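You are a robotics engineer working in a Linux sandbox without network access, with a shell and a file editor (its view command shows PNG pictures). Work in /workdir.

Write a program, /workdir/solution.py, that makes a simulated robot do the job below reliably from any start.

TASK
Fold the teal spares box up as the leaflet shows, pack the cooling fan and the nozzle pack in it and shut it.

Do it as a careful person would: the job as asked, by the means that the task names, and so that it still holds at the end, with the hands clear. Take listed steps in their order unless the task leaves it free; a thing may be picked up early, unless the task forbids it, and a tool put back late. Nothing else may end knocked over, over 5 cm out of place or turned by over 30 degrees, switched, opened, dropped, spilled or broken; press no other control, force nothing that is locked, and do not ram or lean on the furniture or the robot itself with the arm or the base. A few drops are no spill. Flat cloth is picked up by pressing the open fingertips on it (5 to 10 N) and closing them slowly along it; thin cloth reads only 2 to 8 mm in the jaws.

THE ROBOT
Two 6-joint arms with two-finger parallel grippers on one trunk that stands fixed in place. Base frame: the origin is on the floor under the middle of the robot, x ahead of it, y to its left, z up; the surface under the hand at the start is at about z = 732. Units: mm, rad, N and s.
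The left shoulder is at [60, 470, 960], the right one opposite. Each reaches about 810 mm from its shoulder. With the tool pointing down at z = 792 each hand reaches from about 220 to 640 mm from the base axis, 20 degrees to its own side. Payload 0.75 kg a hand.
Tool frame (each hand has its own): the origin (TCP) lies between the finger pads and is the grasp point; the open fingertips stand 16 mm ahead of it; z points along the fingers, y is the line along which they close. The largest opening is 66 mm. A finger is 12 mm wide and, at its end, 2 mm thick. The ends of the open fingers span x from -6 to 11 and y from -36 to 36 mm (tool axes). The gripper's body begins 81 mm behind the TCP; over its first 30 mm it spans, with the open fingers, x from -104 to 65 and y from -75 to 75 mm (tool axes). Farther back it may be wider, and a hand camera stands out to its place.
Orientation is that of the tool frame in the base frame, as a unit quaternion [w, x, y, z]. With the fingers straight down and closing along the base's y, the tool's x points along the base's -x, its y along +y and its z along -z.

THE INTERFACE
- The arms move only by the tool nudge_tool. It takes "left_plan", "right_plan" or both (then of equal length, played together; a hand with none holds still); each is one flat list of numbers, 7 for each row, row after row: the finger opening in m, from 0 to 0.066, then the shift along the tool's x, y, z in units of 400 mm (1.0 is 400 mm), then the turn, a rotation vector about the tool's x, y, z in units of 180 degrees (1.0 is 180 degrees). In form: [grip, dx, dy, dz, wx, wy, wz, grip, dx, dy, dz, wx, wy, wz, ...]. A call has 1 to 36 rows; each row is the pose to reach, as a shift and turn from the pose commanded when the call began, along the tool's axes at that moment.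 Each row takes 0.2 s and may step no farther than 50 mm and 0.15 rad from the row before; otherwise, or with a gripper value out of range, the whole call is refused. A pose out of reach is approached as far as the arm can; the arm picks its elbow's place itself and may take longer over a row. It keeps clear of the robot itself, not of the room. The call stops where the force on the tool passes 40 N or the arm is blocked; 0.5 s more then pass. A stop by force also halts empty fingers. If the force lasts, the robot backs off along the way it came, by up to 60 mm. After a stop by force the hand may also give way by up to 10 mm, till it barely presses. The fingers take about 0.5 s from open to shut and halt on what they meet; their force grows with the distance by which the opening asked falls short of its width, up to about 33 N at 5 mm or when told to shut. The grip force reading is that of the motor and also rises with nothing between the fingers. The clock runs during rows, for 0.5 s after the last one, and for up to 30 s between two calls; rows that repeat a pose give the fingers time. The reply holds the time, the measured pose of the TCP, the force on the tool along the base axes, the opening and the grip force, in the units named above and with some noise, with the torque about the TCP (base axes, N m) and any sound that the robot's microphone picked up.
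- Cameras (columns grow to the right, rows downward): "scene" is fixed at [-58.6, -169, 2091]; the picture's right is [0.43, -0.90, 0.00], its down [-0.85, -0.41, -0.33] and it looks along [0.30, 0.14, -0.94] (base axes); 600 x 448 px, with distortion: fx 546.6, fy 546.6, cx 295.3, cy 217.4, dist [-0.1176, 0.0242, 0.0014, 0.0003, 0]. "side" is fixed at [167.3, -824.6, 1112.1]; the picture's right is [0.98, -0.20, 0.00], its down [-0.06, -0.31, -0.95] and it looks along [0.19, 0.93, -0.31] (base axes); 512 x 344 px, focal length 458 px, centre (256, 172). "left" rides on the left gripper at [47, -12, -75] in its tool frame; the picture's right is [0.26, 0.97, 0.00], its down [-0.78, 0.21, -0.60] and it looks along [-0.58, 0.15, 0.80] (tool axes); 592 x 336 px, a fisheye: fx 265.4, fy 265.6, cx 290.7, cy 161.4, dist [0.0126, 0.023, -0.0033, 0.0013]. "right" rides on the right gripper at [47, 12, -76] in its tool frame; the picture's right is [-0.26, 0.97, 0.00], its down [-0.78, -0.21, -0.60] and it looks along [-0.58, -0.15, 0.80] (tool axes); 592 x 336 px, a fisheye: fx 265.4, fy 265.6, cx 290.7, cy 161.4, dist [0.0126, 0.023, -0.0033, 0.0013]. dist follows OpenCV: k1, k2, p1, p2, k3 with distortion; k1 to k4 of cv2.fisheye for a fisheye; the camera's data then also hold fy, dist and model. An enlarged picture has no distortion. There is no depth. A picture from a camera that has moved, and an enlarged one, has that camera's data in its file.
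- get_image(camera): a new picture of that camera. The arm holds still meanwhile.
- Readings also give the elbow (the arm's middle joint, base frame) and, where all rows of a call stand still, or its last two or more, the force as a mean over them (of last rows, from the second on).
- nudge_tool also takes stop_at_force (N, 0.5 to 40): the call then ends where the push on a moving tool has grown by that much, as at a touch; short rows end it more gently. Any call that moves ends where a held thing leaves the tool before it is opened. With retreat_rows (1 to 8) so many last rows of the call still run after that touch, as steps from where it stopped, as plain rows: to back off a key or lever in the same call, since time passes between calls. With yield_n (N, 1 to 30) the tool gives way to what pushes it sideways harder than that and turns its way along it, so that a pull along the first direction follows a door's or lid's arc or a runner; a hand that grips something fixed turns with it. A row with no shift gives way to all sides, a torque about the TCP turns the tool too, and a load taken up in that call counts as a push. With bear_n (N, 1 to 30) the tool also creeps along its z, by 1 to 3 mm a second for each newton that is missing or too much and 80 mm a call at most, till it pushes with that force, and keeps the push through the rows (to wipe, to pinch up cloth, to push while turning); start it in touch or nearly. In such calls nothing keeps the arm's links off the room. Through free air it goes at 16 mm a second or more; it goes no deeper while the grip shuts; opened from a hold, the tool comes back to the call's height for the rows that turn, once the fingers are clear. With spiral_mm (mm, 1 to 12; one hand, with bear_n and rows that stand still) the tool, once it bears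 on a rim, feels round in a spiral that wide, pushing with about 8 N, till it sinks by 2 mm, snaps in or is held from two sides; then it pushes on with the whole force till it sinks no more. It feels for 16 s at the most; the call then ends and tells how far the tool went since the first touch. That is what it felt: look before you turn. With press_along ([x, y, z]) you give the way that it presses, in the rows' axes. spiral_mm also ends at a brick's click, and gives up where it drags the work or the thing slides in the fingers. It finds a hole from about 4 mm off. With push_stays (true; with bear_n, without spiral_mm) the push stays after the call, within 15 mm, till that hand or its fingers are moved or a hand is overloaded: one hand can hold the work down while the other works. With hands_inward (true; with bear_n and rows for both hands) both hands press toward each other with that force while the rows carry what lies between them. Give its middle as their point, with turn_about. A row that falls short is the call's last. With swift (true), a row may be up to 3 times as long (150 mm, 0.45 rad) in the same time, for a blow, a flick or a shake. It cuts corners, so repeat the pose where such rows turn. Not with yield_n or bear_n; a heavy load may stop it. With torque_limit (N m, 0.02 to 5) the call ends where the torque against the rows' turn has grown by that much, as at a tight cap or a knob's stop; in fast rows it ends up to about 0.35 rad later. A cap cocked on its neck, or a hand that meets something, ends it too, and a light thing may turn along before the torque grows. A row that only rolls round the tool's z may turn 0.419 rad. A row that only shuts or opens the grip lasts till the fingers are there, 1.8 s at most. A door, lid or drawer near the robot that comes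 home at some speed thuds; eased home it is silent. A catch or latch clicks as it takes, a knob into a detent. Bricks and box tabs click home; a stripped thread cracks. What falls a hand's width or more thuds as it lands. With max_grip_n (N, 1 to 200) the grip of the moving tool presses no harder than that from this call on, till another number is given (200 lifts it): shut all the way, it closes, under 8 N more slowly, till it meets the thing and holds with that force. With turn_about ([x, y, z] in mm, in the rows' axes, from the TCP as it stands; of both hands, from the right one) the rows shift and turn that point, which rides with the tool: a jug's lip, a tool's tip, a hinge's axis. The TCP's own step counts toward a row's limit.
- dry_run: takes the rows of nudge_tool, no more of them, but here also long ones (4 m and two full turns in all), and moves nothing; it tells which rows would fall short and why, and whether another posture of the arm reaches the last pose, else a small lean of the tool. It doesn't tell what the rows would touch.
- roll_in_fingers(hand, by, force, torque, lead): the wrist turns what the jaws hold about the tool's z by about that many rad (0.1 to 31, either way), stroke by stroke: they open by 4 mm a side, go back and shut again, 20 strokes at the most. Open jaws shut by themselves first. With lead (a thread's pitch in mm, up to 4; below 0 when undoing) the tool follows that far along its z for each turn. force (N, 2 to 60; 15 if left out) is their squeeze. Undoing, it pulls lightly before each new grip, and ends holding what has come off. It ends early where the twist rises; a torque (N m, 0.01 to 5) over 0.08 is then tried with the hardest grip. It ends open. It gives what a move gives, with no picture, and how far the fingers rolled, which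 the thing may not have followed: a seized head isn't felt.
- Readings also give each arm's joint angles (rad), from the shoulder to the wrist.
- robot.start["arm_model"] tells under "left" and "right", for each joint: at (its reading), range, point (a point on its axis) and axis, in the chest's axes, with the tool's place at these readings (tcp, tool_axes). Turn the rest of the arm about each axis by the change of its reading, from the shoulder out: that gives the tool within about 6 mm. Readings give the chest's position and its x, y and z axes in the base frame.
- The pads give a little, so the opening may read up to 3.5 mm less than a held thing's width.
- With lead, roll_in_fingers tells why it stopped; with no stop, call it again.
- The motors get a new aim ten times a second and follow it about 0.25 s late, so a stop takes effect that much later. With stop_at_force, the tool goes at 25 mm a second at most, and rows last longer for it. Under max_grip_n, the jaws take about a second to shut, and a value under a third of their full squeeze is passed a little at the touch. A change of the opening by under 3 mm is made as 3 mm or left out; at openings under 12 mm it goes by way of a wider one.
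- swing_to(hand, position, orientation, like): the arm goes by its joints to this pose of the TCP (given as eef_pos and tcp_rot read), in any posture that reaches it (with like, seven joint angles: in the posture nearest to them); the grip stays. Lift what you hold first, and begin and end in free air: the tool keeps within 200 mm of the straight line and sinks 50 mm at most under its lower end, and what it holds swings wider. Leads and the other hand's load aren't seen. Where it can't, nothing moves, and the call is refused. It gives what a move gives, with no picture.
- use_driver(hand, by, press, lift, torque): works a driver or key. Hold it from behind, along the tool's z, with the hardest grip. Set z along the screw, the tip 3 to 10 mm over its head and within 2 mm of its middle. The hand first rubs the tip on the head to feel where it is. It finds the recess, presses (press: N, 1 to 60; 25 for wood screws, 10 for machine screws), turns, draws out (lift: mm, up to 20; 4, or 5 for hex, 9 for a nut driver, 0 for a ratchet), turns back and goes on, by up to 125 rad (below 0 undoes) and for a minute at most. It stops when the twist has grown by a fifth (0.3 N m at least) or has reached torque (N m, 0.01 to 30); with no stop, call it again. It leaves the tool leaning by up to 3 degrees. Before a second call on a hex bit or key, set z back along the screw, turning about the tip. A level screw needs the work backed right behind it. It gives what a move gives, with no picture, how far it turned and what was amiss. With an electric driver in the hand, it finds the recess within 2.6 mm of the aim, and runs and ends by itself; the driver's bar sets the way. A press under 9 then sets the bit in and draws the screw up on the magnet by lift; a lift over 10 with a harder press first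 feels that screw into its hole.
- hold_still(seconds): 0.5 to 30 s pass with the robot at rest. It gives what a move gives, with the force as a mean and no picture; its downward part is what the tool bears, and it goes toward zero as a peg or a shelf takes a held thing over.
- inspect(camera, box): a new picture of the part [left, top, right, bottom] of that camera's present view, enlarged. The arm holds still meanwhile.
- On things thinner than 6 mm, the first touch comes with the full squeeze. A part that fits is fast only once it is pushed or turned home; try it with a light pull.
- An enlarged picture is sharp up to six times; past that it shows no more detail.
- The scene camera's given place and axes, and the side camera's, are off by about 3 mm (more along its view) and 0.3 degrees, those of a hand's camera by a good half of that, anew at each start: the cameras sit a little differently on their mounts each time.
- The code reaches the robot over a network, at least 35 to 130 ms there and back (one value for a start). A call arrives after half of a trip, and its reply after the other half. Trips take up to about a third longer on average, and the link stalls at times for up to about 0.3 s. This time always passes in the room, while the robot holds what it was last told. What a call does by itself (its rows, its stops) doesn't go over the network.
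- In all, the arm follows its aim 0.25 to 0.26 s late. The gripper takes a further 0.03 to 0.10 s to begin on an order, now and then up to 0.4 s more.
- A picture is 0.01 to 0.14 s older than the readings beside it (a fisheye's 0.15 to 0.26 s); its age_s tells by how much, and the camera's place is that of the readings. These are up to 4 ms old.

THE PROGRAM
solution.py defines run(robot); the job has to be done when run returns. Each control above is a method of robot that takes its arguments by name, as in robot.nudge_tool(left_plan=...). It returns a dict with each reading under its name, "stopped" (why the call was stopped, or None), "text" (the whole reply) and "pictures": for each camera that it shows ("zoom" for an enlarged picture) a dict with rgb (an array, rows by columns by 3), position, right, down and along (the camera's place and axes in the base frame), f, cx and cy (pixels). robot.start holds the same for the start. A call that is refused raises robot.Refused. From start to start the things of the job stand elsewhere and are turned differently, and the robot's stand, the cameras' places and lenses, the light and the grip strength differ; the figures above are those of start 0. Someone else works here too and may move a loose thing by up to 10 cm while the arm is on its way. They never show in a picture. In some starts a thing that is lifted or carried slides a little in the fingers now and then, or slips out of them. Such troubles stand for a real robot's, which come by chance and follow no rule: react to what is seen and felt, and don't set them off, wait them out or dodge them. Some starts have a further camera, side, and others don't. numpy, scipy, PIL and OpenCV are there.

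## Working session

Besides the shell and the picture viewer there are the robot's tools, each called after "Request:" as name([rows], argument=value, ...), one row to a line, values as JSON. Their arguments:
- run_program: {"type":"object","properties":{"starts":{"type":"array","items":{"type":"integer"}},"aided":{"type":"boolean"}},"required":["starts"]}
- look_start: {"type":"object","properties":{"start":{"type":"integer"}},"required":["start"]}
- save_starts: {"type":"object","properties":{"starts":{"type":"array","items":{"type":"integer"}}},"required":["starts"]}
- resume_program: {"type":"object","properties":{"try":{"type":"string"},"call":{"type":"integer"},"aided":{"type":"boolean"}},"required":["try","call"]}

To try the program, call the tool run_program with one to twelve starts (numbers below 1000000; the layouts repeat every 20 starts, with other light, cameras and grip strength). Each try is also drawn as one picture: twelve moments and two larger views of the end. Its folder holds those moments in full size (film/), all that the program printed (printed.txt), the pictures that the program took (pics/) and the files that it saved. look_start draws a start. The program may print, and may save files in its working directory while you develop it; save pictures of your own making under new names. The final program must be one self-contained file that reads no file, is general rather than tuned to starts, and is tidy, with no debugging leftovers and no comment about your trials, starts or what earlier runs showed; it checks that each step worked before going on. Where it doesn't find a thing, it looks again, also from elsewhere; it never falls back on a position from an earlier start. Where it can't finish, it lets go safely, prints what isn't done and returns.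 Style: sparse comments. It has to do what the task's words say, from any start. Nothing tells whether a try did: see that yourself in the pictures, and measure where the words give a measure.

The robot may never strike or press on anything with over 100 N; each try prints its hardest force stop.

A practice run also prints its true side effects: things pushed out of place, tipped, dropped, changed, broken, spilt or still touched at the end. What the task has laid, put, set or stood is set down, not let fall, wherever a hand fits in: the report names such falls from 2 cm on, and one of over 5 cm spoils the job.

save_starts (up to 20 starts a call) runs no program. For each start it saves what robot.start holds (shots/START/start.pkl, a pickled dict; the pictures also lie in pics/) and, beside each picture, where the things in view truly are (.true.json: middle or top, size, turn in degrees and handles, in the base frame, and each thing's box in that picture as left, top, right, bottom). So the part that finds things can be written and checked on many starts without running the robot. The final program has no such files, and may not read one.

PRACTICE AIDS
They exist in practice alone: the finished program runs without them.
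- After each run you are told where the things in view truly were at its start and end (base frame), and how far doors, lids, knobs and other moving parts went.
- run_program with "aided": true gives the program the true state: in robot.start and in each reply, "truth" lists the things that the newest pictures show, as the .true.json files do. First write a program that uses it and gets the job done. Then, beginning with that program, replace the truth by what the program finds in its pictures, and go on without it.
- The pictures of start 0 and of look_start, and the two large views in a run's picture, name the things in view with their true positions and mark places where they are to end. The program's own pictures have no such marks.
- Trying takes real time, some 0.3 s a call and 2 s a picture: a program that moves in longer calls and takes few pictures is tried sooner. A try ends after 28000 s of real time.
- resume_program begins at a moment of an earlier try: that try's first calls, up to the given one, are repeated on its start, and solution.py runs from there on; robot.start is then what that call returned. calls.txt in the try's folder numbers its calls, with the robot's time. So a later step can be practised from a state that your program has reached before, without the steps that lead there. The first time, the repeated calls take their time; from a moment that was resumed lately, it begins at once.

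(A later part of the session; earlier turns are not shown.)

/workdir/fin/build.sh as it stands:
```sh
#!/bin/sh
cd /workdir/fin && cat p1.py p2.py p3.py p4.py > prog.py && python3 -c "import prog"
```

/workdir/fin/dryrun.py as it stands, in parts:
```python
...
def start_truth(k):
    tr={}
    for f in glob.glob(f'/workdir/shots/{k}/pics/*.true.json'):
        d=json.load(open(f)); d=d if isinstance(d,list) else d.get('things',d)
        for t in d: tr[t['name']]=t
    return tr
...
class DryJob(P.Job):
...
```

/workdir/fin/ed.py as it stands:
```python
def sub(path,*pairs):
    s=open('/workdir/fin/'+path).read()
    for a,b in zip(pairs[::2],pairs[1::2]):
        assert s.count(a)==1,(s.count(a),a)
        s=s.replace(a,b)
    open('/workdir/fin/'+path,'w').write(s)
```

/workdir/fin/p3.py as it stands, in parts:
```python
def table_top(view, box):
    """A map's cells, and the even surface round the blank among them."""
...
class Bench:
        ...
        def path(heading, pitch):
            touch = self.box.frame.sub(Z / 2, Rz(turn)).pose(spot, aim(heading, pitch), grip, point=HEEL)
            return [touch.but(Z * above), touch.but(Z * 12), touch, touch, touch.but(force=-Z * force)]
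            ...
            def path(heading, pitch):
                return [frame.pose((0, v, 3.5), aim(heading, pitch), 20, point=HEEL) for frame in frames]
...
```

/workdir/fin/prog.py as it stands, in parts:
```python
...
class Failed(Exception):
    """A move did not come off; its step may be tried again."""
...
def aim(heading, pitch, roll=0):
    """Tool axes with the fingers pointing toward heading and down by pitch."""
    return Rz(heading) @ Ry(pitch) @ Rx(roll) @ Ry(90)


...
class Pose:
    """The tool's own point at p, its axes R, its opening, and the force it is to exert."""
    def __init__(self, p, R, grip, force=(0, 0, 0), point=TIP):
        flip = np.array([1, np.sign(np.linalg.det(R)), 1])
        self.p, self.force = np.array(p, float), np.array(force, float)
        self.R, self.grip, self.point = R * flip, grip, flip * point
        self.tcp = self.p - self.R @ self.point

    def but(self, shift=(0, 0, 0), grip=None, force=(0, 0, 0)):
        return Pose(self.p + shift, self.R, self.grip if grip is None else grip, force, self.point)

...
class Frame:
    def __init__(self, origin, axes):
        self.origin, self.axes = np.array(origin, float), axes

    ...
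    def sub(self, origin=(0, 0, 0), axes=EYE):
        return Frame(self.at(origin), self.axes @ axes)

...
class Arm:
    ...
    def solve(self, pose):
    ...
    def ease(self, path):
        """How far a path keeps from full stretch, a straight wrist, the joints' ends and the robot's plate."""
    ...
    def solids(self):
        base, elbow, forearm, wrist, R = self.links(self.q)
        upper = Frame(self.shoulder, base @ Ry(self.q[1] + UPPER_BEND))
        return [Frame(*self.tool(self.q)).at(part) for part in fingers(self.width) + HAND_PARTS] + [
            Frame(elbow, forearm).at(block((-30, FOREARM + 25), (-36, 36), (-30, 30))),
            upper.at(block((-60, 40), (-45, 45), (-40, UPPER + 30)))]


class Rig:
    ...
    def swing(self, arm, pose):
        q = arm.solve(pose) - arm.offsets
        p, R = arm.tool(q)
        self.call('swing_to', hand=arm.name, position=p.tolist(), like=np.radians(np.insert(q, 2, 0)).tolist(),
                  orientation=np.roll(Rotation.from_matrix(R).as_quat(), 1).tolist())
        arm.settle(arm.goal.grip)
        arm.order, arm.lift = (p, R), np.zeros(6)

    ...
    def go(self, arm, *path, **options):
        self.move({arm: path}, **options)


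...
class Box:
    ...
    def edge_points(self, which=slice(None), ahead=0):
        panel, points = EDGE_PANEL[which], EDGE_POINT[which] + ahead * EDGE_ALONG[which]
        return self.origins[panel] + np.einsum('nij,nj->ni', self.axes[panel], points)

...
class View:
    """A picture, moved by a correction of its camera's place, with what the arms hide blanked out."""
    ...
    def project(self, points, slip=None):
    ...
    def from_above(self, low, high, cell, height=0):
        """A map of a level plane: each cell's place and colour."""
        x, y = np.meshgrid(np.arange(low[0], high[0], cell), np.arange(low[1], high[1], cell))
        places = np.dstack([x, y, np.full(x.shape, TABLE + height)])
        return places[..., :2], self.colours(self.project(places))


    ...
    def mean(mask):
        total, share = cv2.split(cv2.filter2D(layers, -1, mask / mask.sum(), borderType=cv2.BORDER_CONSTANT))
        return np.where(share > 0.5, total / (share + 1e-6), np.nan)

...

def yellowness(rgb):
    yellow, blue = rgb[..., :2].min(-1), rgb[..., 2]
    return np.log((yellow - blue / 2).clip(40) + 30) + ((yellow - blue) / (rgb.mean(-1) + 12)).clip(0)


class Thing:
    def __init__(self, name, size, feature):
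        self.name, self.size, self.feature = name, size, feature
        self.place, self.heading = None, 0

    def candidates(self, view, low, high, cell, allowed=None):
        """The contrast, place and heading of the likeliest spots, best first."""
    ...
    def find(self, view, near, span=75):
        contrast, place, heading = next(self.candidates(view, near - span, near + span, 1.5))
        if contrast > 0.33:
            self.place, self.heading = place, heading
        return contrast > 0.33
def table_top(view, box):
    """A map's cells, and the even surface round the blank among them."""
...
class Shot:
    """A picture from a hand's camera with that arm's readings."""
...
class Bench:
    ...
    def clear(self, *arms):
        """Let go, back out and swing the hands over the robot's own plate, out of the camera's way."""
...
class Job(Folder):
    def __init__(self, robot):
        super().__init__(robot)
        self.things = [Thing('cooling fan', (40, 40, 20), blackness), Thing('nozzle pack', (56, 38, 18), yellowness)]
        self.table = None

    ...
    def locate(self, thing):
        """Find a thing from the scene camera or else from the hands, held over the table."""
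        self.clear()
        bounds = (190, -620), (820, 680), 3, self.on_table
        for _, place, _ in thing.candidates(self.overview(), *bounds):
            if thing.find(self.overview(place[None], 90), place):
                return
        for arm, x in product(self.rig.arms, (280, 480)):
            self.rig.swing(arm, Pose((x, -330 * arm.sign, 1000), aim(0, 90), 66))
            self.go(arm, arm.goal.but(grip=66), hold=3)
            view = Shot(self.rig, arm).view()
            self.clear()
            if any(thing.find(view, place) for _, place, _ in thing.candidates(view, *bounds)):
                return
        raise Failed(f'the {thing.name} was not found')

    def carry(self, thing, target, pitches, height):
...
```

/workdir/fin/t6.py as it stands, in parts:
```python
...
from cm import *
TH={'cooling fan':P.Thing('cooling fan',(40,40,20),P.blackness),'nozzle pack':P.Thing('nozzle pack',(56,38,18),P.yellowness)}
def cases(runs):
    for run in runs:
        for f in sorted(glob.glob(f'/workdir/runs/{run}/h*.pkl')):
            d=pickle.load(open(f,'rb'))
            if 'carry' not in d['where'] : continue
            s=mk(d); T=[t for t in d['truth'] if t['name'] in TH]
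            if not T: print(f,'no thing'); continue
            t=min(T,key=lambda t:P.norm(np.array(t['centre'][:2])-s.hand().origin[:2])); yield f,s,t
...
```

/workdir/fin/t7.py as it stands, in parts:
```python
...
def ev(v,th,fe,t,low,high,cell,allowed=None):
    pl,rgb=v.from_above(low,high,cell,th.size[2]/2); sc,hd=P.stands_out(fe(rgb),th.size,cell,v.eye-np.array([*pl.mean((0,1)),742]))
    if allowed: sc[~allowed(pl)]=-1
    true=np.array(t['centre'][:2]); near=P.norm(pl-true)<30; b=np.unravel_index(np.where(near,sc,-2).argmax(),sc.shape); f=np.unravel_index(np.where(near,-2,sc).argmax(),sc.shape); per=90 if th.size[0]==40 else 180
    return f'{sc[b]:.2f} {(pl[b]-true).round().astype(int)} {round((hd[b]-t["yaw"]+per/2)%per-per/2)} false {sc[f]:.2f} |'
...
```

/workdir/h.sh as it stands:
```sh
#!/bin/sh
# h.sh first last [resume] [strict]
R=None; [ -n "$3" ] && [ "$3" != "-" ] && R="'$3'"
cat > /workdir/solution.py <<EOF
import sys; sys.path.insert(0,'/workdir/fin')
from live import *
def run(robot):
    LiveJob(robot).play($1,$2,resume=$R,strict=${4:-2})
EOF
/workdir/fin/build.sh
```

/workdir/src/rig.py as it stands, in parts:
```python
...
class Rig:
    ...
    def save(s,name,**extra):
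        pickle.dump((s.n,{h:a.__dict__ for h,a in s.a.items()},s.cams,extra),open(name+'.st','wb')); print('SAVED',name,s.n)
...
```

Request:
save_starts(starts=[121,122,123,124,125,126,127,128,129,130,131,132,133,134,135,136,137,138,139,140])

```text
shots/121: start.pkl, pics/000_scene.true.json, pics/000_right.true.json, pics/000_left.true.json, pics/000_side.true.json
shots/122: start.pkl, pics/000_scene.true.json, pics/000_right.true.json, pics/000_left.true.json, pics/000_side.true.json
shots/123: start.pkl, pics/000_scene.true.json, pics/000_right.true.json, pics/000_left.true.json, pics/000_side.true.json
shots/124: start.pkl, pics/000_scene.true.json, pics/000_right.true.json, pics/000_left.true.json, pics/000_side.true.json
shots/125: start.pkl, pics/000_scene.true.json, pics/000_right.true.json, pics/000_left.true.json, pics/000_side.true.json
shots/126: start.pkl, pics/000_scene.true.json, pics/000_right.true.json, pics/000_left.true.json, pics/000_side.true.json
shots/127: start.pkl, pics/000_scene.true.json, pics/000_right.true.json, pics/000_left.true.json, pics/000_side.true.json
shots/128: start.pkl, pics/000_scene.true.json, pics/000_right.true.json, pics/000_left.true.json, pics/000_side.true.json
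shots/129: start.pkl, pics/000_scene.true.json, pics/000_right.true.json, pics/000_left.true.json, pics/000_side.true.json
shots/130: start.pkl, pics/000_scene.true.json, pics/000_right.true.json, pics/000_left.true.json, pics/000_side.true.json
shots/131: start.pkl, pics/000_scene.true.json, pics/000_right.true.json, pics/000_left.true.json, pics/000_side.true.json
shots/132: start.pkl, pics/000_scene.true.json, pics/000_right.true.json, pics/000_left.true.json, pics/000_side.true.json
shots/133: start.pkl, pics/000_scene.true.json, pics/000_right.true.json, pics/000_left.true.json, pics/000_side.true.json
shots/134: start.pkl, pics/000_scene.true.json, pics/000_right.true.json, pics/000_left.true.json, pics/000_side.true.json
shots/135: start.pkl, pics/000_scene.true.json, pics/000_right.true.json, pics/000_left.true.json, pics/000_side.true.json
shots/136: start.pkl, pics/000_scene.true.json, pics/000_right.true.json, pics/000_left.true.json, pics/000_side.true.json
shots/137: start.pkl, pics/000_scene.true.json, pics/000_right.true.json, pics/000_left.true.json, pics/000_side.true.json
shots/138: start.pkl, pics/000_scene.true.json, pics/000_right.true.json, pics/000_left.true.json, pics/000_side.true.json
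shots/139: start.pkl, pics/000_scene.true.json, pics/000_right.true.json, pics/000_left.true.json, pics/000_side.true.json
shots/140: start.pkl, pics/000_scene.true.json, pics/000_right.true.json, pics/000_left.true.json, pics/000_side.true.json
```

Request:
save_starts(starts=[141,142,143,144,145,146,147,148,149,150,151,152,153,154,155,156,157,158,159,160])

```text
shots/141: start.pkl, pics/000_scene.true.json, pics/000_right.true.json, pics/000_left.true.json, pics/000_side.true.json
shots/142: start.pkl, pics/000_scene.true.json, pics/000_right.true.json, pics/000_left.true.json, pics/000_side.true.json
shots/143: start.pkl, pics/000_scene.true.json, pics/000_right.true.json, pics/000_left.true.json, pics/000_side.true.json
shots/144: start.pkl, pics/000_scene.true.json, pics/000_right.true.json, pics/000_left.true.json, pics/000_side.true.json
shots/145: start.pkl, pics/000_scene.true.json, pics/000_right.true.json, pics/000_left.true.json, pics/000_side.true.json
shots/146: start.pkl, pics/000_scene.true.json, pics/000_right.true.json, pics/000_left.true.json, pics/000_side.true.json
shots/147: start.pkl, pics/000_scene.true.json, pics/000_right.true.json, pics/000_left.true.json, pics/000_side.true.json
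shots/148: start.pkl, pics/000_scene.true.json, pics/000_right.true.json, pics/000_left.true.json, pics/000_side.true.json
shots/149: start.pkl, pics/000_scene.true.json, pics/000_right.true.json, pics/000_left.true.json, pics/000_side.true.json
shots/150: start.pkl, pics/000_scene.true.json, pics/000_right.true.json, pics/000_left.true.json, pics/000_side.true.json
shots/151: start.pkl, pics/000_scene.true.json, pics/000_right.true.json, pics/000_left.true.json, pics/000_side.true.json
shots/152: start.pkl, pics/000_scene.true.json, pics/000_right.true.json, pics/000_left.true.json, pics/000_side.true.json
shots/153: start.pkl, pics/000_scene.true.json, pics/000_right.true.json, pics/000_left.true.json, pics/000_side.true.json
shots/154: start.pkl, pics/000_scene.true.json, pics/000_right.true.json, pics/000_left.true.json, pics/000_side.true.json
shots/155: start.pkl, pics/000_scene.true.json, pics/000_right.true.json, pics/000_left.true.json, pics/000_side.true.json
shots/156: start.pkl, pics/000_scene.true.json, pics/000_right.true.json, pics/000_left.true.json, pics/000_side.true.json
shots/157: start.pkl, pics/000_scene.true.json, pics/000_right.true.json, pics/000_left.true.json, pics/000_side.true.json
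shots/158: start.pkl, pics/000_scene.true.json, pics/000_right.true.json, pics/000_left.true.json, pics/000_side.true.json
shots/159: start.pkl, pics/000_scene.true.json, pics/000_right.true.json, pics/000_left.true.json, pics/000_side.true.json
shots/160: start.pkl, pics/000_scene.true.json, pics/000_right.true.json, pics/000_left.true.json, pics/000_side.true.json
```

```bash
cd /workdir/fin; cat > t11.py <<'EOF'
import sys,pickle,glob,json; sys.path[:0]=['/workdir/fin','/workdir/src']
import numpy as np, prog as P, cv2
from PIL import Image
from dryrun import start_truth
KS=sorted(int(f.split('/')[-2]) for f in glob.glob('/workdir/shots/*/start.pkl'))
def load(k):
    st=pickle.load(open(f'/workdir/shots/{k}/start.pkl','rb')); arms=[P.Arm(n,st) for n in ('left','right')]
    return st,P.View(st['pictures']['scene'],P.Frame((0,0,0),P.EYE),[s for a in arms for s in a.solids()]),start_truth(k)
if __name__=='__main__':
    ims=[]
    for k in KS:
        st,v,tr=load(k); v=P.View(st['pictures']['scene'],P.Frame((0,0,0),P.EYE)); v.rgb=st['pictures']['scene']['rgb'].astype(np.float32); row=[]
        for n in ('nozzle pack','cooling fan'):
            if n not in tr: row.append(np.zeros((75,75,3),np.uint8)); continue
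            c=np.array(tr[n]['centre'],float); row.append(np.nan_to_num(v.from_above(c-60,c+59.9,1.6,9)[1]).astype(np.uint8))
        im=np.ascontiguousarray(np.hstack(row)); cv2.putText(im,str(k),(55,10),0,0.35,(255,0,0)); ims.append(im)
    ims+=[ims[0]*0]*(-len(ims)%10); Image.fromarray(np.vstack([np.hstack(ims[i:i+10]) for i in range(0,len(ims),10)])).save('/workdir/v/a.png')
EOF
python3 t11.py
```

```text
(no output)
```

View /workdir/v/a.png

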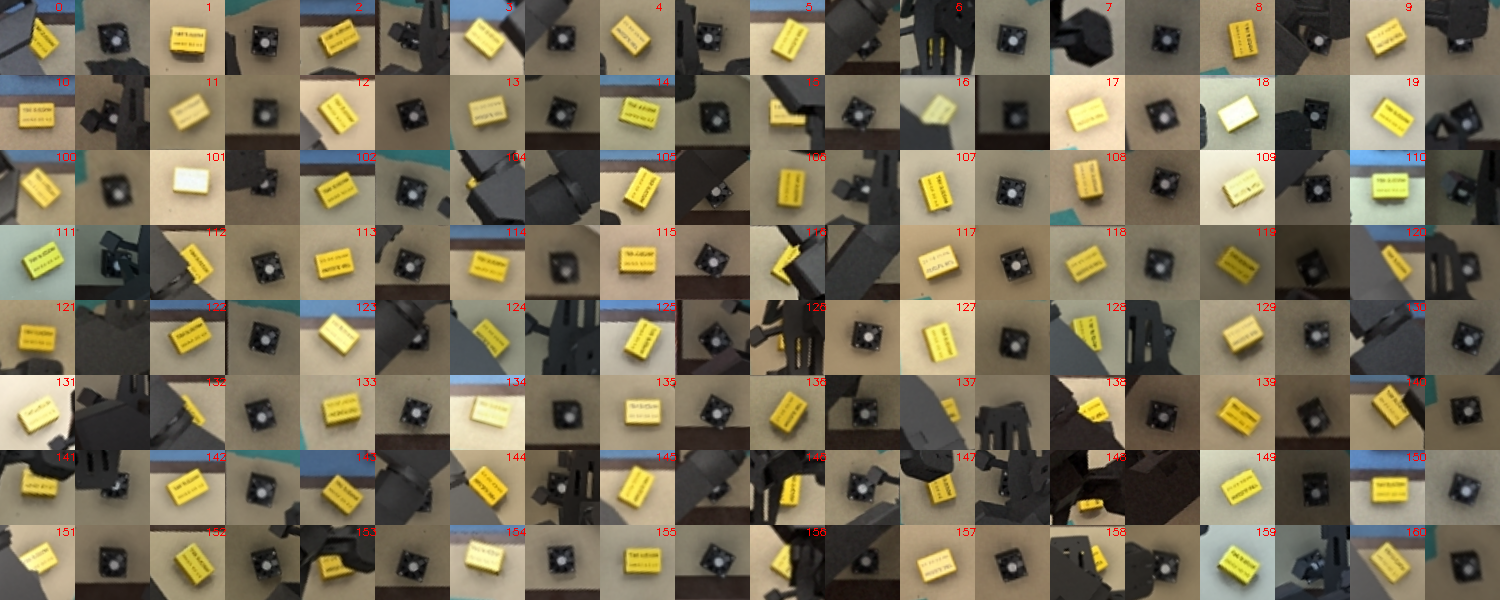

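```bash
cd /workdir/fin; cat > t12.py <<'EOF'
from t11 import *
from t7 import ev,TH
from multiprocessing import Pool
from dryrun import DryJob
def g1(rgb): return 3*np.log(rgb[...,1]+10)-np.log(rgb[...,0]+10)
def g2(rgb): return 2*np.log(rgb[...,:2].min(-1)+10)
def g3(rgb): return P.yellowness(rgb)+2*np.log(rgb[...,1].clip(170)+10)
def g4(rgb): return P.yellowness(rgb)+3*np.log(rgb[...,1].clip(190)+10)
FE={'cooling fan':[P.blackness],'nozzle pack':[P.yellowness,g2,g3,g4]}
def one(k):
    j=DryJob(k); st,v,tr=load(k); places,top=P.table_top(v,j.b0); j.table=P.ConvexHull(np.r_[places[top],j.b0.edge_points()[:,:2]]).equations
    o=[]
    for n in TH:
        c=np.array(tr[n]['centre'],float); pl,rgb=v.from_above(c-40,c+40,4,9); vis=np.isfinite(rgb[...,0]).mean()
        o.append(f'{n[:3]} hid' if vis<0.8 else ' '.join(ev(v,TH[n],fe,tr[n],(190,-620),(820,680),3,j.on_table) for fe in FE[n]))
    return k,o
if __name__=='__main__':
    with Pool(2) as p:
        for k,o in p.imap(one,KS):
            if not all('hid' in x for x in o): print(k,*[x.replace('false ','f').replace('[ ','[').replace('  ',' ') for x in o])
EOF
OMP_NUM_THREADS=1 timeout 570 python3 t12.py
```

```text
0 0.71 [4 -1] -4 f0.23 | noz hid
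1 0.92 [4 7] 6 f0.24 | 0.78 [1 2] -5 f0.22 | 0.45 [1 2] -5 f0.62 | 1.11 [1 2] -5 f0.23 | 1.02 [1 2] -5 f0.22 |
4 coo hid 0.65 [-12 -5] 3 f0.22 | 0.61 [-12 -5] -3 f0.64 | 0.86 [-12 -5] 3 f0.25 | 0.76 [-12 -5] 3 f0.22 |
5 coo hid 0.68 [5 3] 2 f0.17 | 0.38 [11 3] 38 f0.59 | 0.99 [5 3] 2 f0.18 | 1.02 [5 3] 2 f0.17 |
6 0.77 [-3 1] 9 f0.25 | noz hid
7 0.69 [3 3] 9 f0.21 | noz hid
8 coo hid 0.82 [9 -1] 5 f0.23 | 0.38 [9 -1] -1 f0.62 | 0.90 [9 -1] 5 f0.25 | 0.83 [9 -1] 5 f0.23 |
9 coo hid 0.64 [-2 -2] -1 f0.20 | 0.46 [-2 -5] -1 f0.70 | 0.99 [-2 -2] -1 f0.26 | 0.91 [-2 -2] -1 f0.20 |
10 coo hid 0.85 [-3 4] 1 f0.20 | 0.75 [-3 1] 1 f0.64 | 1.02 [-3 4] 1 f0.22 | 0.92 [-3 4] 1 f0.20 |
11 0.84 [4 0] -2 f0.23 | 0.48 [1 -1] -1 f0.23 | 0.69 [1 -1] -1 f0.68 | 0.69 [1 -1] -1 f0.26 | 0.58 [1 -1] -1 f0.23 |
12 0.92 [-1 2] 4 f0.29 | noz hid
13 0.84 [-1 -1] -17 f0.18 | 0.53 [0 -4] 1 f0.19 | 0.61 [0 -4] 1 f0.59 | 0.69 [0 -4] 1 f0.19 | 0.58 [0 -4] 1 f0.19 |
14 coo hid 0.79 [5 0] 3 f0.17 | 0.43 [5 -6] -15 f0.66 | 1.01 [5 0] 3 f0.17 | 0.91 [5 0] 3 f0.17 |
15 0.54 [-7 3] 14 f0.21 | noz hid
16 0.48 [6 7] -42 f0.22 | noz hid
17 0.93 [-1 4] 1 f0.24 | 0.44 [0 2] 3 f0.27 | 0.19 [0 2] 3 f0.55 | 0.63 [0 2] 3 f0.42 | 0.73 [0 2] 3 f0.42 |
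18 coo hid 0.26 [1 0] -1 f0.22 | 0.40 [-2 0] -1 f0.63 | 0.62 [-2 0] -1 f0.26 | 0.77 [1 0] -1 f0.22 |
19 coo hid 0.89 [7 7] 1 f0.25 | 0.27 [10 7] 1 f0.63 | 1.16 [10 7] 1 f0.32 | 1.24 [7 7] 1 f0.28 |
100 0.74 [4 5] -4 f0.24 | noz hid
101 coo hid 0.08 [ 4 -13] -5 f0.23 | 0.35 [ 4 -13] 1 f0.59 | 0.42 [ 4 -13] 1 f0.29 | 0.57 [ 4 -13] 1 f0.24 |
102 0.17 [2 -2] -31 f0.20 | 0.86 [-2 3] 5 f0.22 | 0.48 [1 3] 5 f0.62 | 0.98 [-2 3] 5 f0.29 | 0.90 [-2 3] 5 f0.22 |
105 coo hid 0.86 [8 0] 2 f0.26 | 0.58 [8 -3] 8 f0.61 | 1.19 [8 0] 2 f0.26 | 1.18 [8 0] 2 f0.26 |
106 coo hid 0.57 [5 0] -36 f0.26 | 0.22 [8 -3] -48 f0.77 | 0.59 [5 0] -36 f0.29 | 0.57 [5 0] -36 f0.26 |
107 0.93 [-3 7] 3 f0.26 | 0.93 [-4 4] 0 f0.25 | 0.32 [-1 4] 0 f0.69 | 1.22 [-4 4] 0 f0.36 | 1.17 [-4 4] 0 f0.31 |
108 1.03 [5 -7] -16 f0.30 | 0.66 [ 0 -16] -1 f0.20 | 0.52 [ 0 -16] -1 f0.63 | 0.84 [ 0 -16] -1 f0.20 | 0.73 [ 0 -16] -1 f0.20 |
109 coo hid 0.32 [10 -2] -1 f0.18 | 0.14 [10 -5] -1 f0.79 | 0.46 [10 -5] -1 f0.29 | 0.51 [10 -5] -1 f0.25 |
111 coo hid 0.93 [7 -4] -7 f0.10 | 0.31 [10 -10] -13 f0.80 | 1.21 [7 -4] -7 f0.13 | 1.19 [7 -4] -7 f0.15 |
112 0.86 [8 6] -2 f0.17 | noz hid
113 coo hid 0.92 [-6 -1] 1 f0.23 | 0.41 [-6 -1] 1 f0.59 | 1.13 [-6 -1] 1 f0.30 | 1.02 [-6 -1] 1 f0.25 |
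114 0.76 [0 6] -3 f0.23 | 0.86 [2 6] 3 f0.21 | 0.40 [2 3] -15 f0.59 | 1.01 [2 6] 3 f0.25 | 0.91 [2 6] 3 f0.21 |
115 0.59 [-1 -3] 14 f0.23 | 0.71 [1 -6] 0 f0.18 | 0.29 [4 -9] 0 f0.63 | 0.94 [1 -6] 0 f0.25 | 0.84 [1 -6] 0 f0.18 |
117 1.00 [8 1] 19 f0.33 | 0.51 [0 -1] -3 f0.23 | 0.62 [0 -1] -3 f0.58 | 0.90 [0 -1] 3 f0.28 | 0.84 [0 -1] 3 f0.23 |
118 0.81 [-6 3] -4 f0.20 | 0.70 [-2 3] -1 f0.18 | 0.41 [-2 0] -1 f0.60 | 0.81 [-2 3] -1 f0.24 | 0.72 [-2 3] -1 f0.18 |
119 0.66 [-1 4] -2 f0.31 | 0.82 [1 4] 1 f0.15 | 0.36 [1 4] 1 f0.62 | 0.82 [1 4] 1 f0.15 | 0.82 [1 4] 1 f0.15 |
122 0.90 [5 1] -1 f0.21 | 0.93 [4 -3] 5 f0.25 | 0.55 [7 -6] 5 f0.69 | 1.03 [4 -3] -1 f0.30 | 0.94 [4 -3] 5 f0.25 |
123 coo hid 0.58 [3 -6] 2 f0.20 | 0.55 [3 -9] 2 f0.61 | 0.95 [3 -6] 2 f0.25 | 0.95 [3 -6] -4 f0.20 |
125 coo hid 0.93 [8 3] 2 f0.17 | 0.60 [8 0] 8 f0.62 | 1.25 [8 3] 2 f0.20 | 1.20 [8 3] 2 f0.17 |
126 0.93 [6 -2] -3 f0.22 | noz hid
127 0.94 [3 9] -3 f0.30 | 0.61 [4 6] 0 f0.26 | 0.24 [7 6] 0 f0.65 | 0.84 [7 6] 0 f0.39 | 0.92 [4 6] 0 f0.32 |
129 0.77 [8 -2] 4 f0.23 | 0.56 [7 -8] -1 f0.22 | 0.51 [7 -8] -1 f0.65 | 0.80 [10 -8] -1 f0.25 | 0.70 [10 -8] -1 f0.22 |
130 -1.00 [-6 -29] 11 f0.22 | noz hid
132 0.81 [-4 2] -8 f0.18 | noz hid
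133 0.67 [5 -1] -17 f0.17 | 0.71 [6 -7] 1 f0.17 | 0.23 [ 9 -10] 1 f0.62 | 0.87 [6 -7] 1 f0.26 | 0.77 [6 -7] 1 f0.18 |
134 0.94 [6 2] -3 f0.19 | 0.22 [5 -1] 3 f0.23 | 0.21 [11 -7] -15 f0.61 | 0.34 [11 -4] -15 f0.31 | 0.39 [11 -4] -15 f0.29 |
135 0.68 [5 0] 14 f0.23 | 0.50 [7 -3] 6 f0.21 | 0.54 [7 -3] -6 f0.61 | 0.82 [7 -3] -6 f0.26 | 0.77 [10 -3] 6 f0.21 |
136 coo hid 0.83 [2 -2] 2 f0.22 | 0.35 [2 -2] 2 f0.72 | 0.88 [2 -2] 2 f0.22 | 0.83 [2 -2] 2 f0.22 |
138 0.91 [0 3] -10 f0.30 | noz hid
139 0.66 [2 7] -14 f0.30 | 0.86 [1 4] -5 f0.21 | 0.37 [4 4] 1 f0.63 | 0.92 [1 4] -5 f0.23 | 0.87 [1 4] -5 f0.21 |
140 0.96 [7 -4] -4 f0.25 | noz hid
142 0.86 [-4 1] -7 f0.17 | 0.84 [-2 0] 5 f0.28 | 0.48 [1 -3] 5 f0.64 | 1.12 [-2 0] 5 f0.42 | 1.05 [-2 0] 5 f0.37 |
143 coo hid 0.82 [9 12] 2 f0.18 | 0.45 [6 9] 2 f0.64 | 0.84 [9 12] 2 f0.18 | 0.82 [9 12] 2 f0.18 |
149 0.75 [5 1] -2 f0.41 | 0.81 [7 0] -1 f0.16 | 0.30 [7 0] -1 f0.66 | 1.12 [7 0] -1 f0.17 | 1.10 [7 0] -1 f0.17 |
150 0.63 [3 4] 5 f0.25 | 0.85 [6 4] 19 f0.20 | 0.58 [12 1] 1 f0.66 | 1.06 [9 4] 13 f0.33 | 0.99 [9 4] 13 f0.30 |
151 0.88 [0 0] -2 f0.25 | noz hid
152 coo hid 0.73 [12 1] 2 f0.19 | 0.35 [21 -11] 68 f0.62 | 0.82 [12 1] 2 f0.22 | 0.74 [12 1] 2 f0.19 |
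153 0.82 [-1 5] -11 f0.18 | noz hid
154 0.93 [-3 -3] 3 f0.21 | 0.46 [-4 -9] 3 f0.21 | 0.62 [-7 -12] 3 f0.61 | 0.85 [-4 -9] 3 f0.34 | 0.85 [-4 -9] 3 f0.27 |
155 0.49 [5 -3] 14 f0.21 | 0.75 [7 -3] -6 f0.17 | 0.34 [13 -6] 0 f0.57 | 0.87 [10 -6] -6 f0.24 | 0.78 [7 -3] -6 f0.18 |
157 1.01 [-4 3] 1 f0.25 | 0.53 [-3 2] 3 f0.25 | 0.64 [-3 5] -3 f0.61 | 0.87 [-3 5] -3 f0.29 | 0.80 [-3 5] -3 f0.25 |
159 coo hid 1.00 [1 4] 1 f0.14 | 0.36 [4 1] 1 f0.66 | 1.30 [1 1] 1 f0.38 | 1.28 [1 1] 1 f0.38 |
160 0.84 [4 5] 2 f0.21 | noz hid
```

```bash
cd /workdir/fin; python3 - <<'EOF'
from ed import sub
sub('p2.py',"""def yellowness(rgb):
    yellow, blue = rgb[..., :2].min(-1), rgb[..., 2]
    return np.log((yellow - blue / 2).clip(40) + 30) + ((yellow - blue) / (rgb.mean(-1) + 12)).clip(0)
""","""def yellowness(rgb):
    \"\"\"Yellow counts, and so does the white that glare makes of it.\"\"\"
    yellow, blue = rgb[..., :2].min(-1), rgb[..., 2]
    glare = 3 * np.log(rgb[..., 1].clip(190) + 10)
    return np.log((yellow - blue / 2).clip(40) + 30) + ((yellow - blue) / (rgb.mean(-1) + 12)).clip(0) + glare
""","""        if contrast > 0.33:
            self.place, self.heading = place, heading
        return contrast > 0.33
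""","""        if contrast > 0.4:
            self.place, self.heading = place, heading
        return contrast > 0.4
""")
sub('p4.py',"""        for arm, x in product(self.rig.arms, (280, 480)):
            self.rig.swing(arm, Pose((x, -330 * arm.sign, 1000), aim(0, 90), 66))
            self.go(arm, arm.goal.but(grip=66), hold=3)
            view = Shot(self.rig, arm).view()
            self.clear()
            if any(thing.find(view, place) for _, place, _ in thing.candidates(view, *bounds)):
                return
        raise Failed(f'the {thing.name} was not found')
""","""        sightings = []
        for arm in self.rig.arms:
            for pitch in (88, 76, 64, 52):
                self.go(arm, Pose((270, -280 * arm.sign, 1020), aim(0, pitch), 66), speed=180, turn=45, hold=3)
                view = Shot(self.rig, arm).view()
                sightings.append((*next(thing.candidates(view, *bounds))[:2], view))
            self.clear()
        _, place, view = max(sightings, key=lambda sighting: sighting[0])
        if not thing.find(view, place):
            raise Failed(f'the {thing.name} was not found')
""")
EOF
./build.sh
cat > t13.py <<'EOF'
from t7 import *
for f,s,t in cases(['053_*','054_*']):
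    c=np.array(t['centre'],float); print(f[14:],t['name'][:3],ev(s.view(),TH[t['name']],TH[t['name']].feature,t,c-75,c+75,1.5))
for f in sorted(glob.glob('/workdir/runs/05[34]*/s*.pkl')):
    d=pickle.load(open(f,'rb'))
    if 'pack:' in d['where'] and 'look' not in d['where'] and 'dist' not in d['picture'] or 'make_room' in d['where'] and 'dist' not in d['picture']:
        v=P.View(d['picture'],d['correction'],d['solids'])
        for t in d['truth']:
            if t['name'] in TH:
                c=np.array(t['centre'],float); px=v.project(c)
                if np.abs(px-np.array(v.rgb.shape[1::-1])/2).max()<60: print(f[14:],d['where'],t['name'][:3],ev(v,TH[t['name']],TH[t['name']].feature,t,c-75,c+75,1.5))
EOF
python3 t13.py | cut -c1-130
python3 - <<'EOF'
import prog as P, numpy as np, pickle
st=pickle.load(open('/workdir/shots/0/start.pkl','rb'))
for n in ('left','right'):
    a=P.Arm(n,st); park=P.Pose((70, -220 * a.sign, 950), P.aim(88 * a.sign, 85),66)
    ps=[P.Pose((270,-280*a.sign,1020),P.aim(0,p),66) for p in (88,76,64,52)]
    print(a.ease([park]+ps),[a.solve(p).round() for p in ps])
EOF
```

```text
053_start0/h040.pkl coo 0.63 [ 6 -2] -4 false 0.05 |
053_start0/h341.pkl coo 0.63 [ 4 -2] -4 false 0.06 |
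053_start0/h355.pkl noz 1.09 [-2 -2] 0 false -0.01 |
053_start0/h363.pkl noz 1.05 [-2 -2] -1 false -0.01 |
053_start10/h042.pkl noz 1.10 [ 0 -2] 1 false -0.00 |
053_start10/h332.pkl coo 0.97 [-2  0] 5 false 0.11 |
053_start10/h340.pkl coo 0.96 [-2  0] 3 false 0.11 |
053_start10/h348.pkl coo 0.97 [-2  0] 2 false 0.12 |
053_start14/h329.pkl coo 0.73 [-2  8] -9 false 0.10 |
053_start14/h343.pkl noz 1.15 [4 6] 0 false -0.04 |
053_start2/h040.pkl coo 0.74 [ 2 -2] -7 false 0.03 |
053_start2/h334.pkl coo 0.90 [ 3 -3] 0 false 0.12 |
053_start2/h342.pkl coo 0.80 [ 2 -4] -1 false 0.02 |
053_start2/h356.pkl noz 0.03 [  9 -28] 65 false 0.07 |
053_start2/h377.pkl noz 1.12 [-3 -4] 1 false 0.01 |
054_start16/h349.pkl coo 0.53 [ 0 -3] -3 false 0.21 |
054_start16/h365.pkl noz 0.90 [-8 -2] -1 false 0.05 |
054_start17/h044.pkl noz 1.08 [-3  0] 0 false 0.02 |
054_start17/h349.pkl coo 0.87 [-2  3] -2 false 0.08 |
054_start17/h364.pkl noz 1.08 [-3 -2] 0 false -0.00 |
054_start5/h361.pkl coo 0.90 [-2  0] -3 false 0.04 |
054_start5/h376.pkl noz 1.02 [2 0] 2 false -0.04 |
053_start0/s351.pkl carry_out:1422/pack:1396 coo 0.62 [2 0] 5 false 0.18 |
053_start0/s373.pkl carry_out:1422/pack:1396 noz 1.37 [ 3 -2] 0 false 0.06 |
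053_start14/s339.pkl carry_out:1422/pack:1396 coo 0.82 [4 8] 3 false 0.22 |
053_start14/s353.pkl carry_out:1422/pack:1396 noz 1.47 [3 4] 0 false 0.05 |
053_start2/s352.pkl carry_out:1422/pack:1396 coo 0.62 [ 2 -2] -1 false 0.11 |
053_start2/s387.pkl carry_out:1422/pack:1396 noz 1.20 [ 0 -4] 0 false 0.05 |
054_start16/s038.pkl make_room:1413/locate:1337 coo 0.42 [ 4 -2] 12 false 0.23 |
054_start16/s041.pkl make_room:1413/locate:1337 noz 0.93 [-6 -4] -1 false 0.05 |
054_start16/s347.pkl pack:1422/locate:1337 coo 0.43 [ 4 -2] 12 false 0.23 |
054_start16/s359.pkl carry_out:1453/pack:1426 coo 0.73 [-2  2] -6 false 0.18 |
054_start16/s362.pkl pack:1422/locate:1337 noz 0.93 [-6 -4] -1 false 0.05 |
054_start16/s375.pkl carry_out:1453/pack:1426 noz 1.50 [-2 -3] -1 false 0.03 |
054_start17/s038.pkl make_room:1413/locate:1337 coo 0.98 [-2  0] 1 false -0.01 |
054_start17/s041.pkl make_room:1413/locate:1337 noz 1.24 [0 0] 0 false 0.01 |
054_start17/s055.pkl make_room:1416/locate:1337 noz 1.21 [-2  0] -3 false 0.02 |
054_start17/s347.pkl pack:1422/locate:1337 coo 0.98 [-2  0] 1 false -0.00 |
054_start17/s359.pkl carry_out:1453/pack:1426 coo 0.78 [0 2] -2 false 0.11 |
054_start17/s362.pkl pack:1422/locate:1337 noz 1.21 [-2  0] -3 false 0.02 |
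054_start17/s374.pkl carry_out:1453/pack:1426 noz 1.68 [0 2] 0 false 0.11 |
054_start19/s038.pkl make_room:1413/locate:1337 coo 0.73 [ 9 -4] -2 false 0.21 |
054_start19/s041.pkl make_room:1413/locate:1337 noz 1.46 [-6 -9] -2 false 0.00 |
054_start5/s038.pkl make_room:1413/locate:1337 coo 0.90 [ 0 -3] 0 false 0.09 |
054_start5/s041.pkl make_room:1413/locate:1337 noz 1.17 [ 3 -2] 2 false 0.07 |
054_start5/s359.pkl pack:1422/locate:1337 coo 0.90 [ 0 -3] 0 false 0.09 |
054_start5/s371.pkl carry_out:1453/pack:1426 coo 0.81 [2 0] -2 false 0.17 |
054_start5/s374.pkl pack:1422/locate:1337 noz 1.17 [ 3 -2] 2 false 0.07 |
054_start5/s386.pkl carry_out:1453/pack:1426 noz 1.59 [ 3 -3] 0 false 0.12 |
5 [array([ 43., -15., 110.,  -1.,  83.,  43.]), array([ 50., -21., 117., -11.,  75.,  52.]), array([ 58., -25., 123., -23.,  69.,  64.]), array([ 67., -28., 130., -38.,  67.,  79.])]
5 [array([ 43., -15., 110.,  -1.,  83.,  43.]), array([ 50., -21., 117., -11.,  75.,  52.]), array([ 58., -25., 123., -23.,  69.,  64.]), array([ 67., -28., 130., -38.,  67.,  79.])]
```

```bash
cd /workdir/fin; python3 - <<'EOF'
from ed import sub
sub('p2.py',"""        if contrast > 0.4:
            self.place, self.heading = place, heading
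        return contrast > 0.4
""","""        if contrast > self.least_contrast:
            self.place, self.heading = place, heading
        return contrast > self.least_contrast
""","""    def __init__(self, name, size, feature):
        self.name, self.size, self.feature = name, size, feature
""","""    def __init__(self, name, size, feature, least_contrast):
        self.name, self.size, self.feature, self.least_contrast = name, size, feature, least_contrast
""")
sub('p4.py',"""        self.things = [Thing('cooling fan', (40, 40, 20), blackness), Thing('nozzle pack', (56, 38, 18), yellowness)]
""","""        self.things = [Thing('cooling fan', (40, 40, 20), blackness, 0.32),
                       Thing('nozzle pack', (56, 38, 18), yellowness, 0.4)]
""")
sub('t6.py',"P.blackness)","P.blackness,0.32)","P.yellowness)","P.yellowness,0.4)")
EOF
cd ..; cp fin/prog.py /workdir/src/prog_055.py; ./h.sh 0 18 - 4
```

```text
(no output)
```

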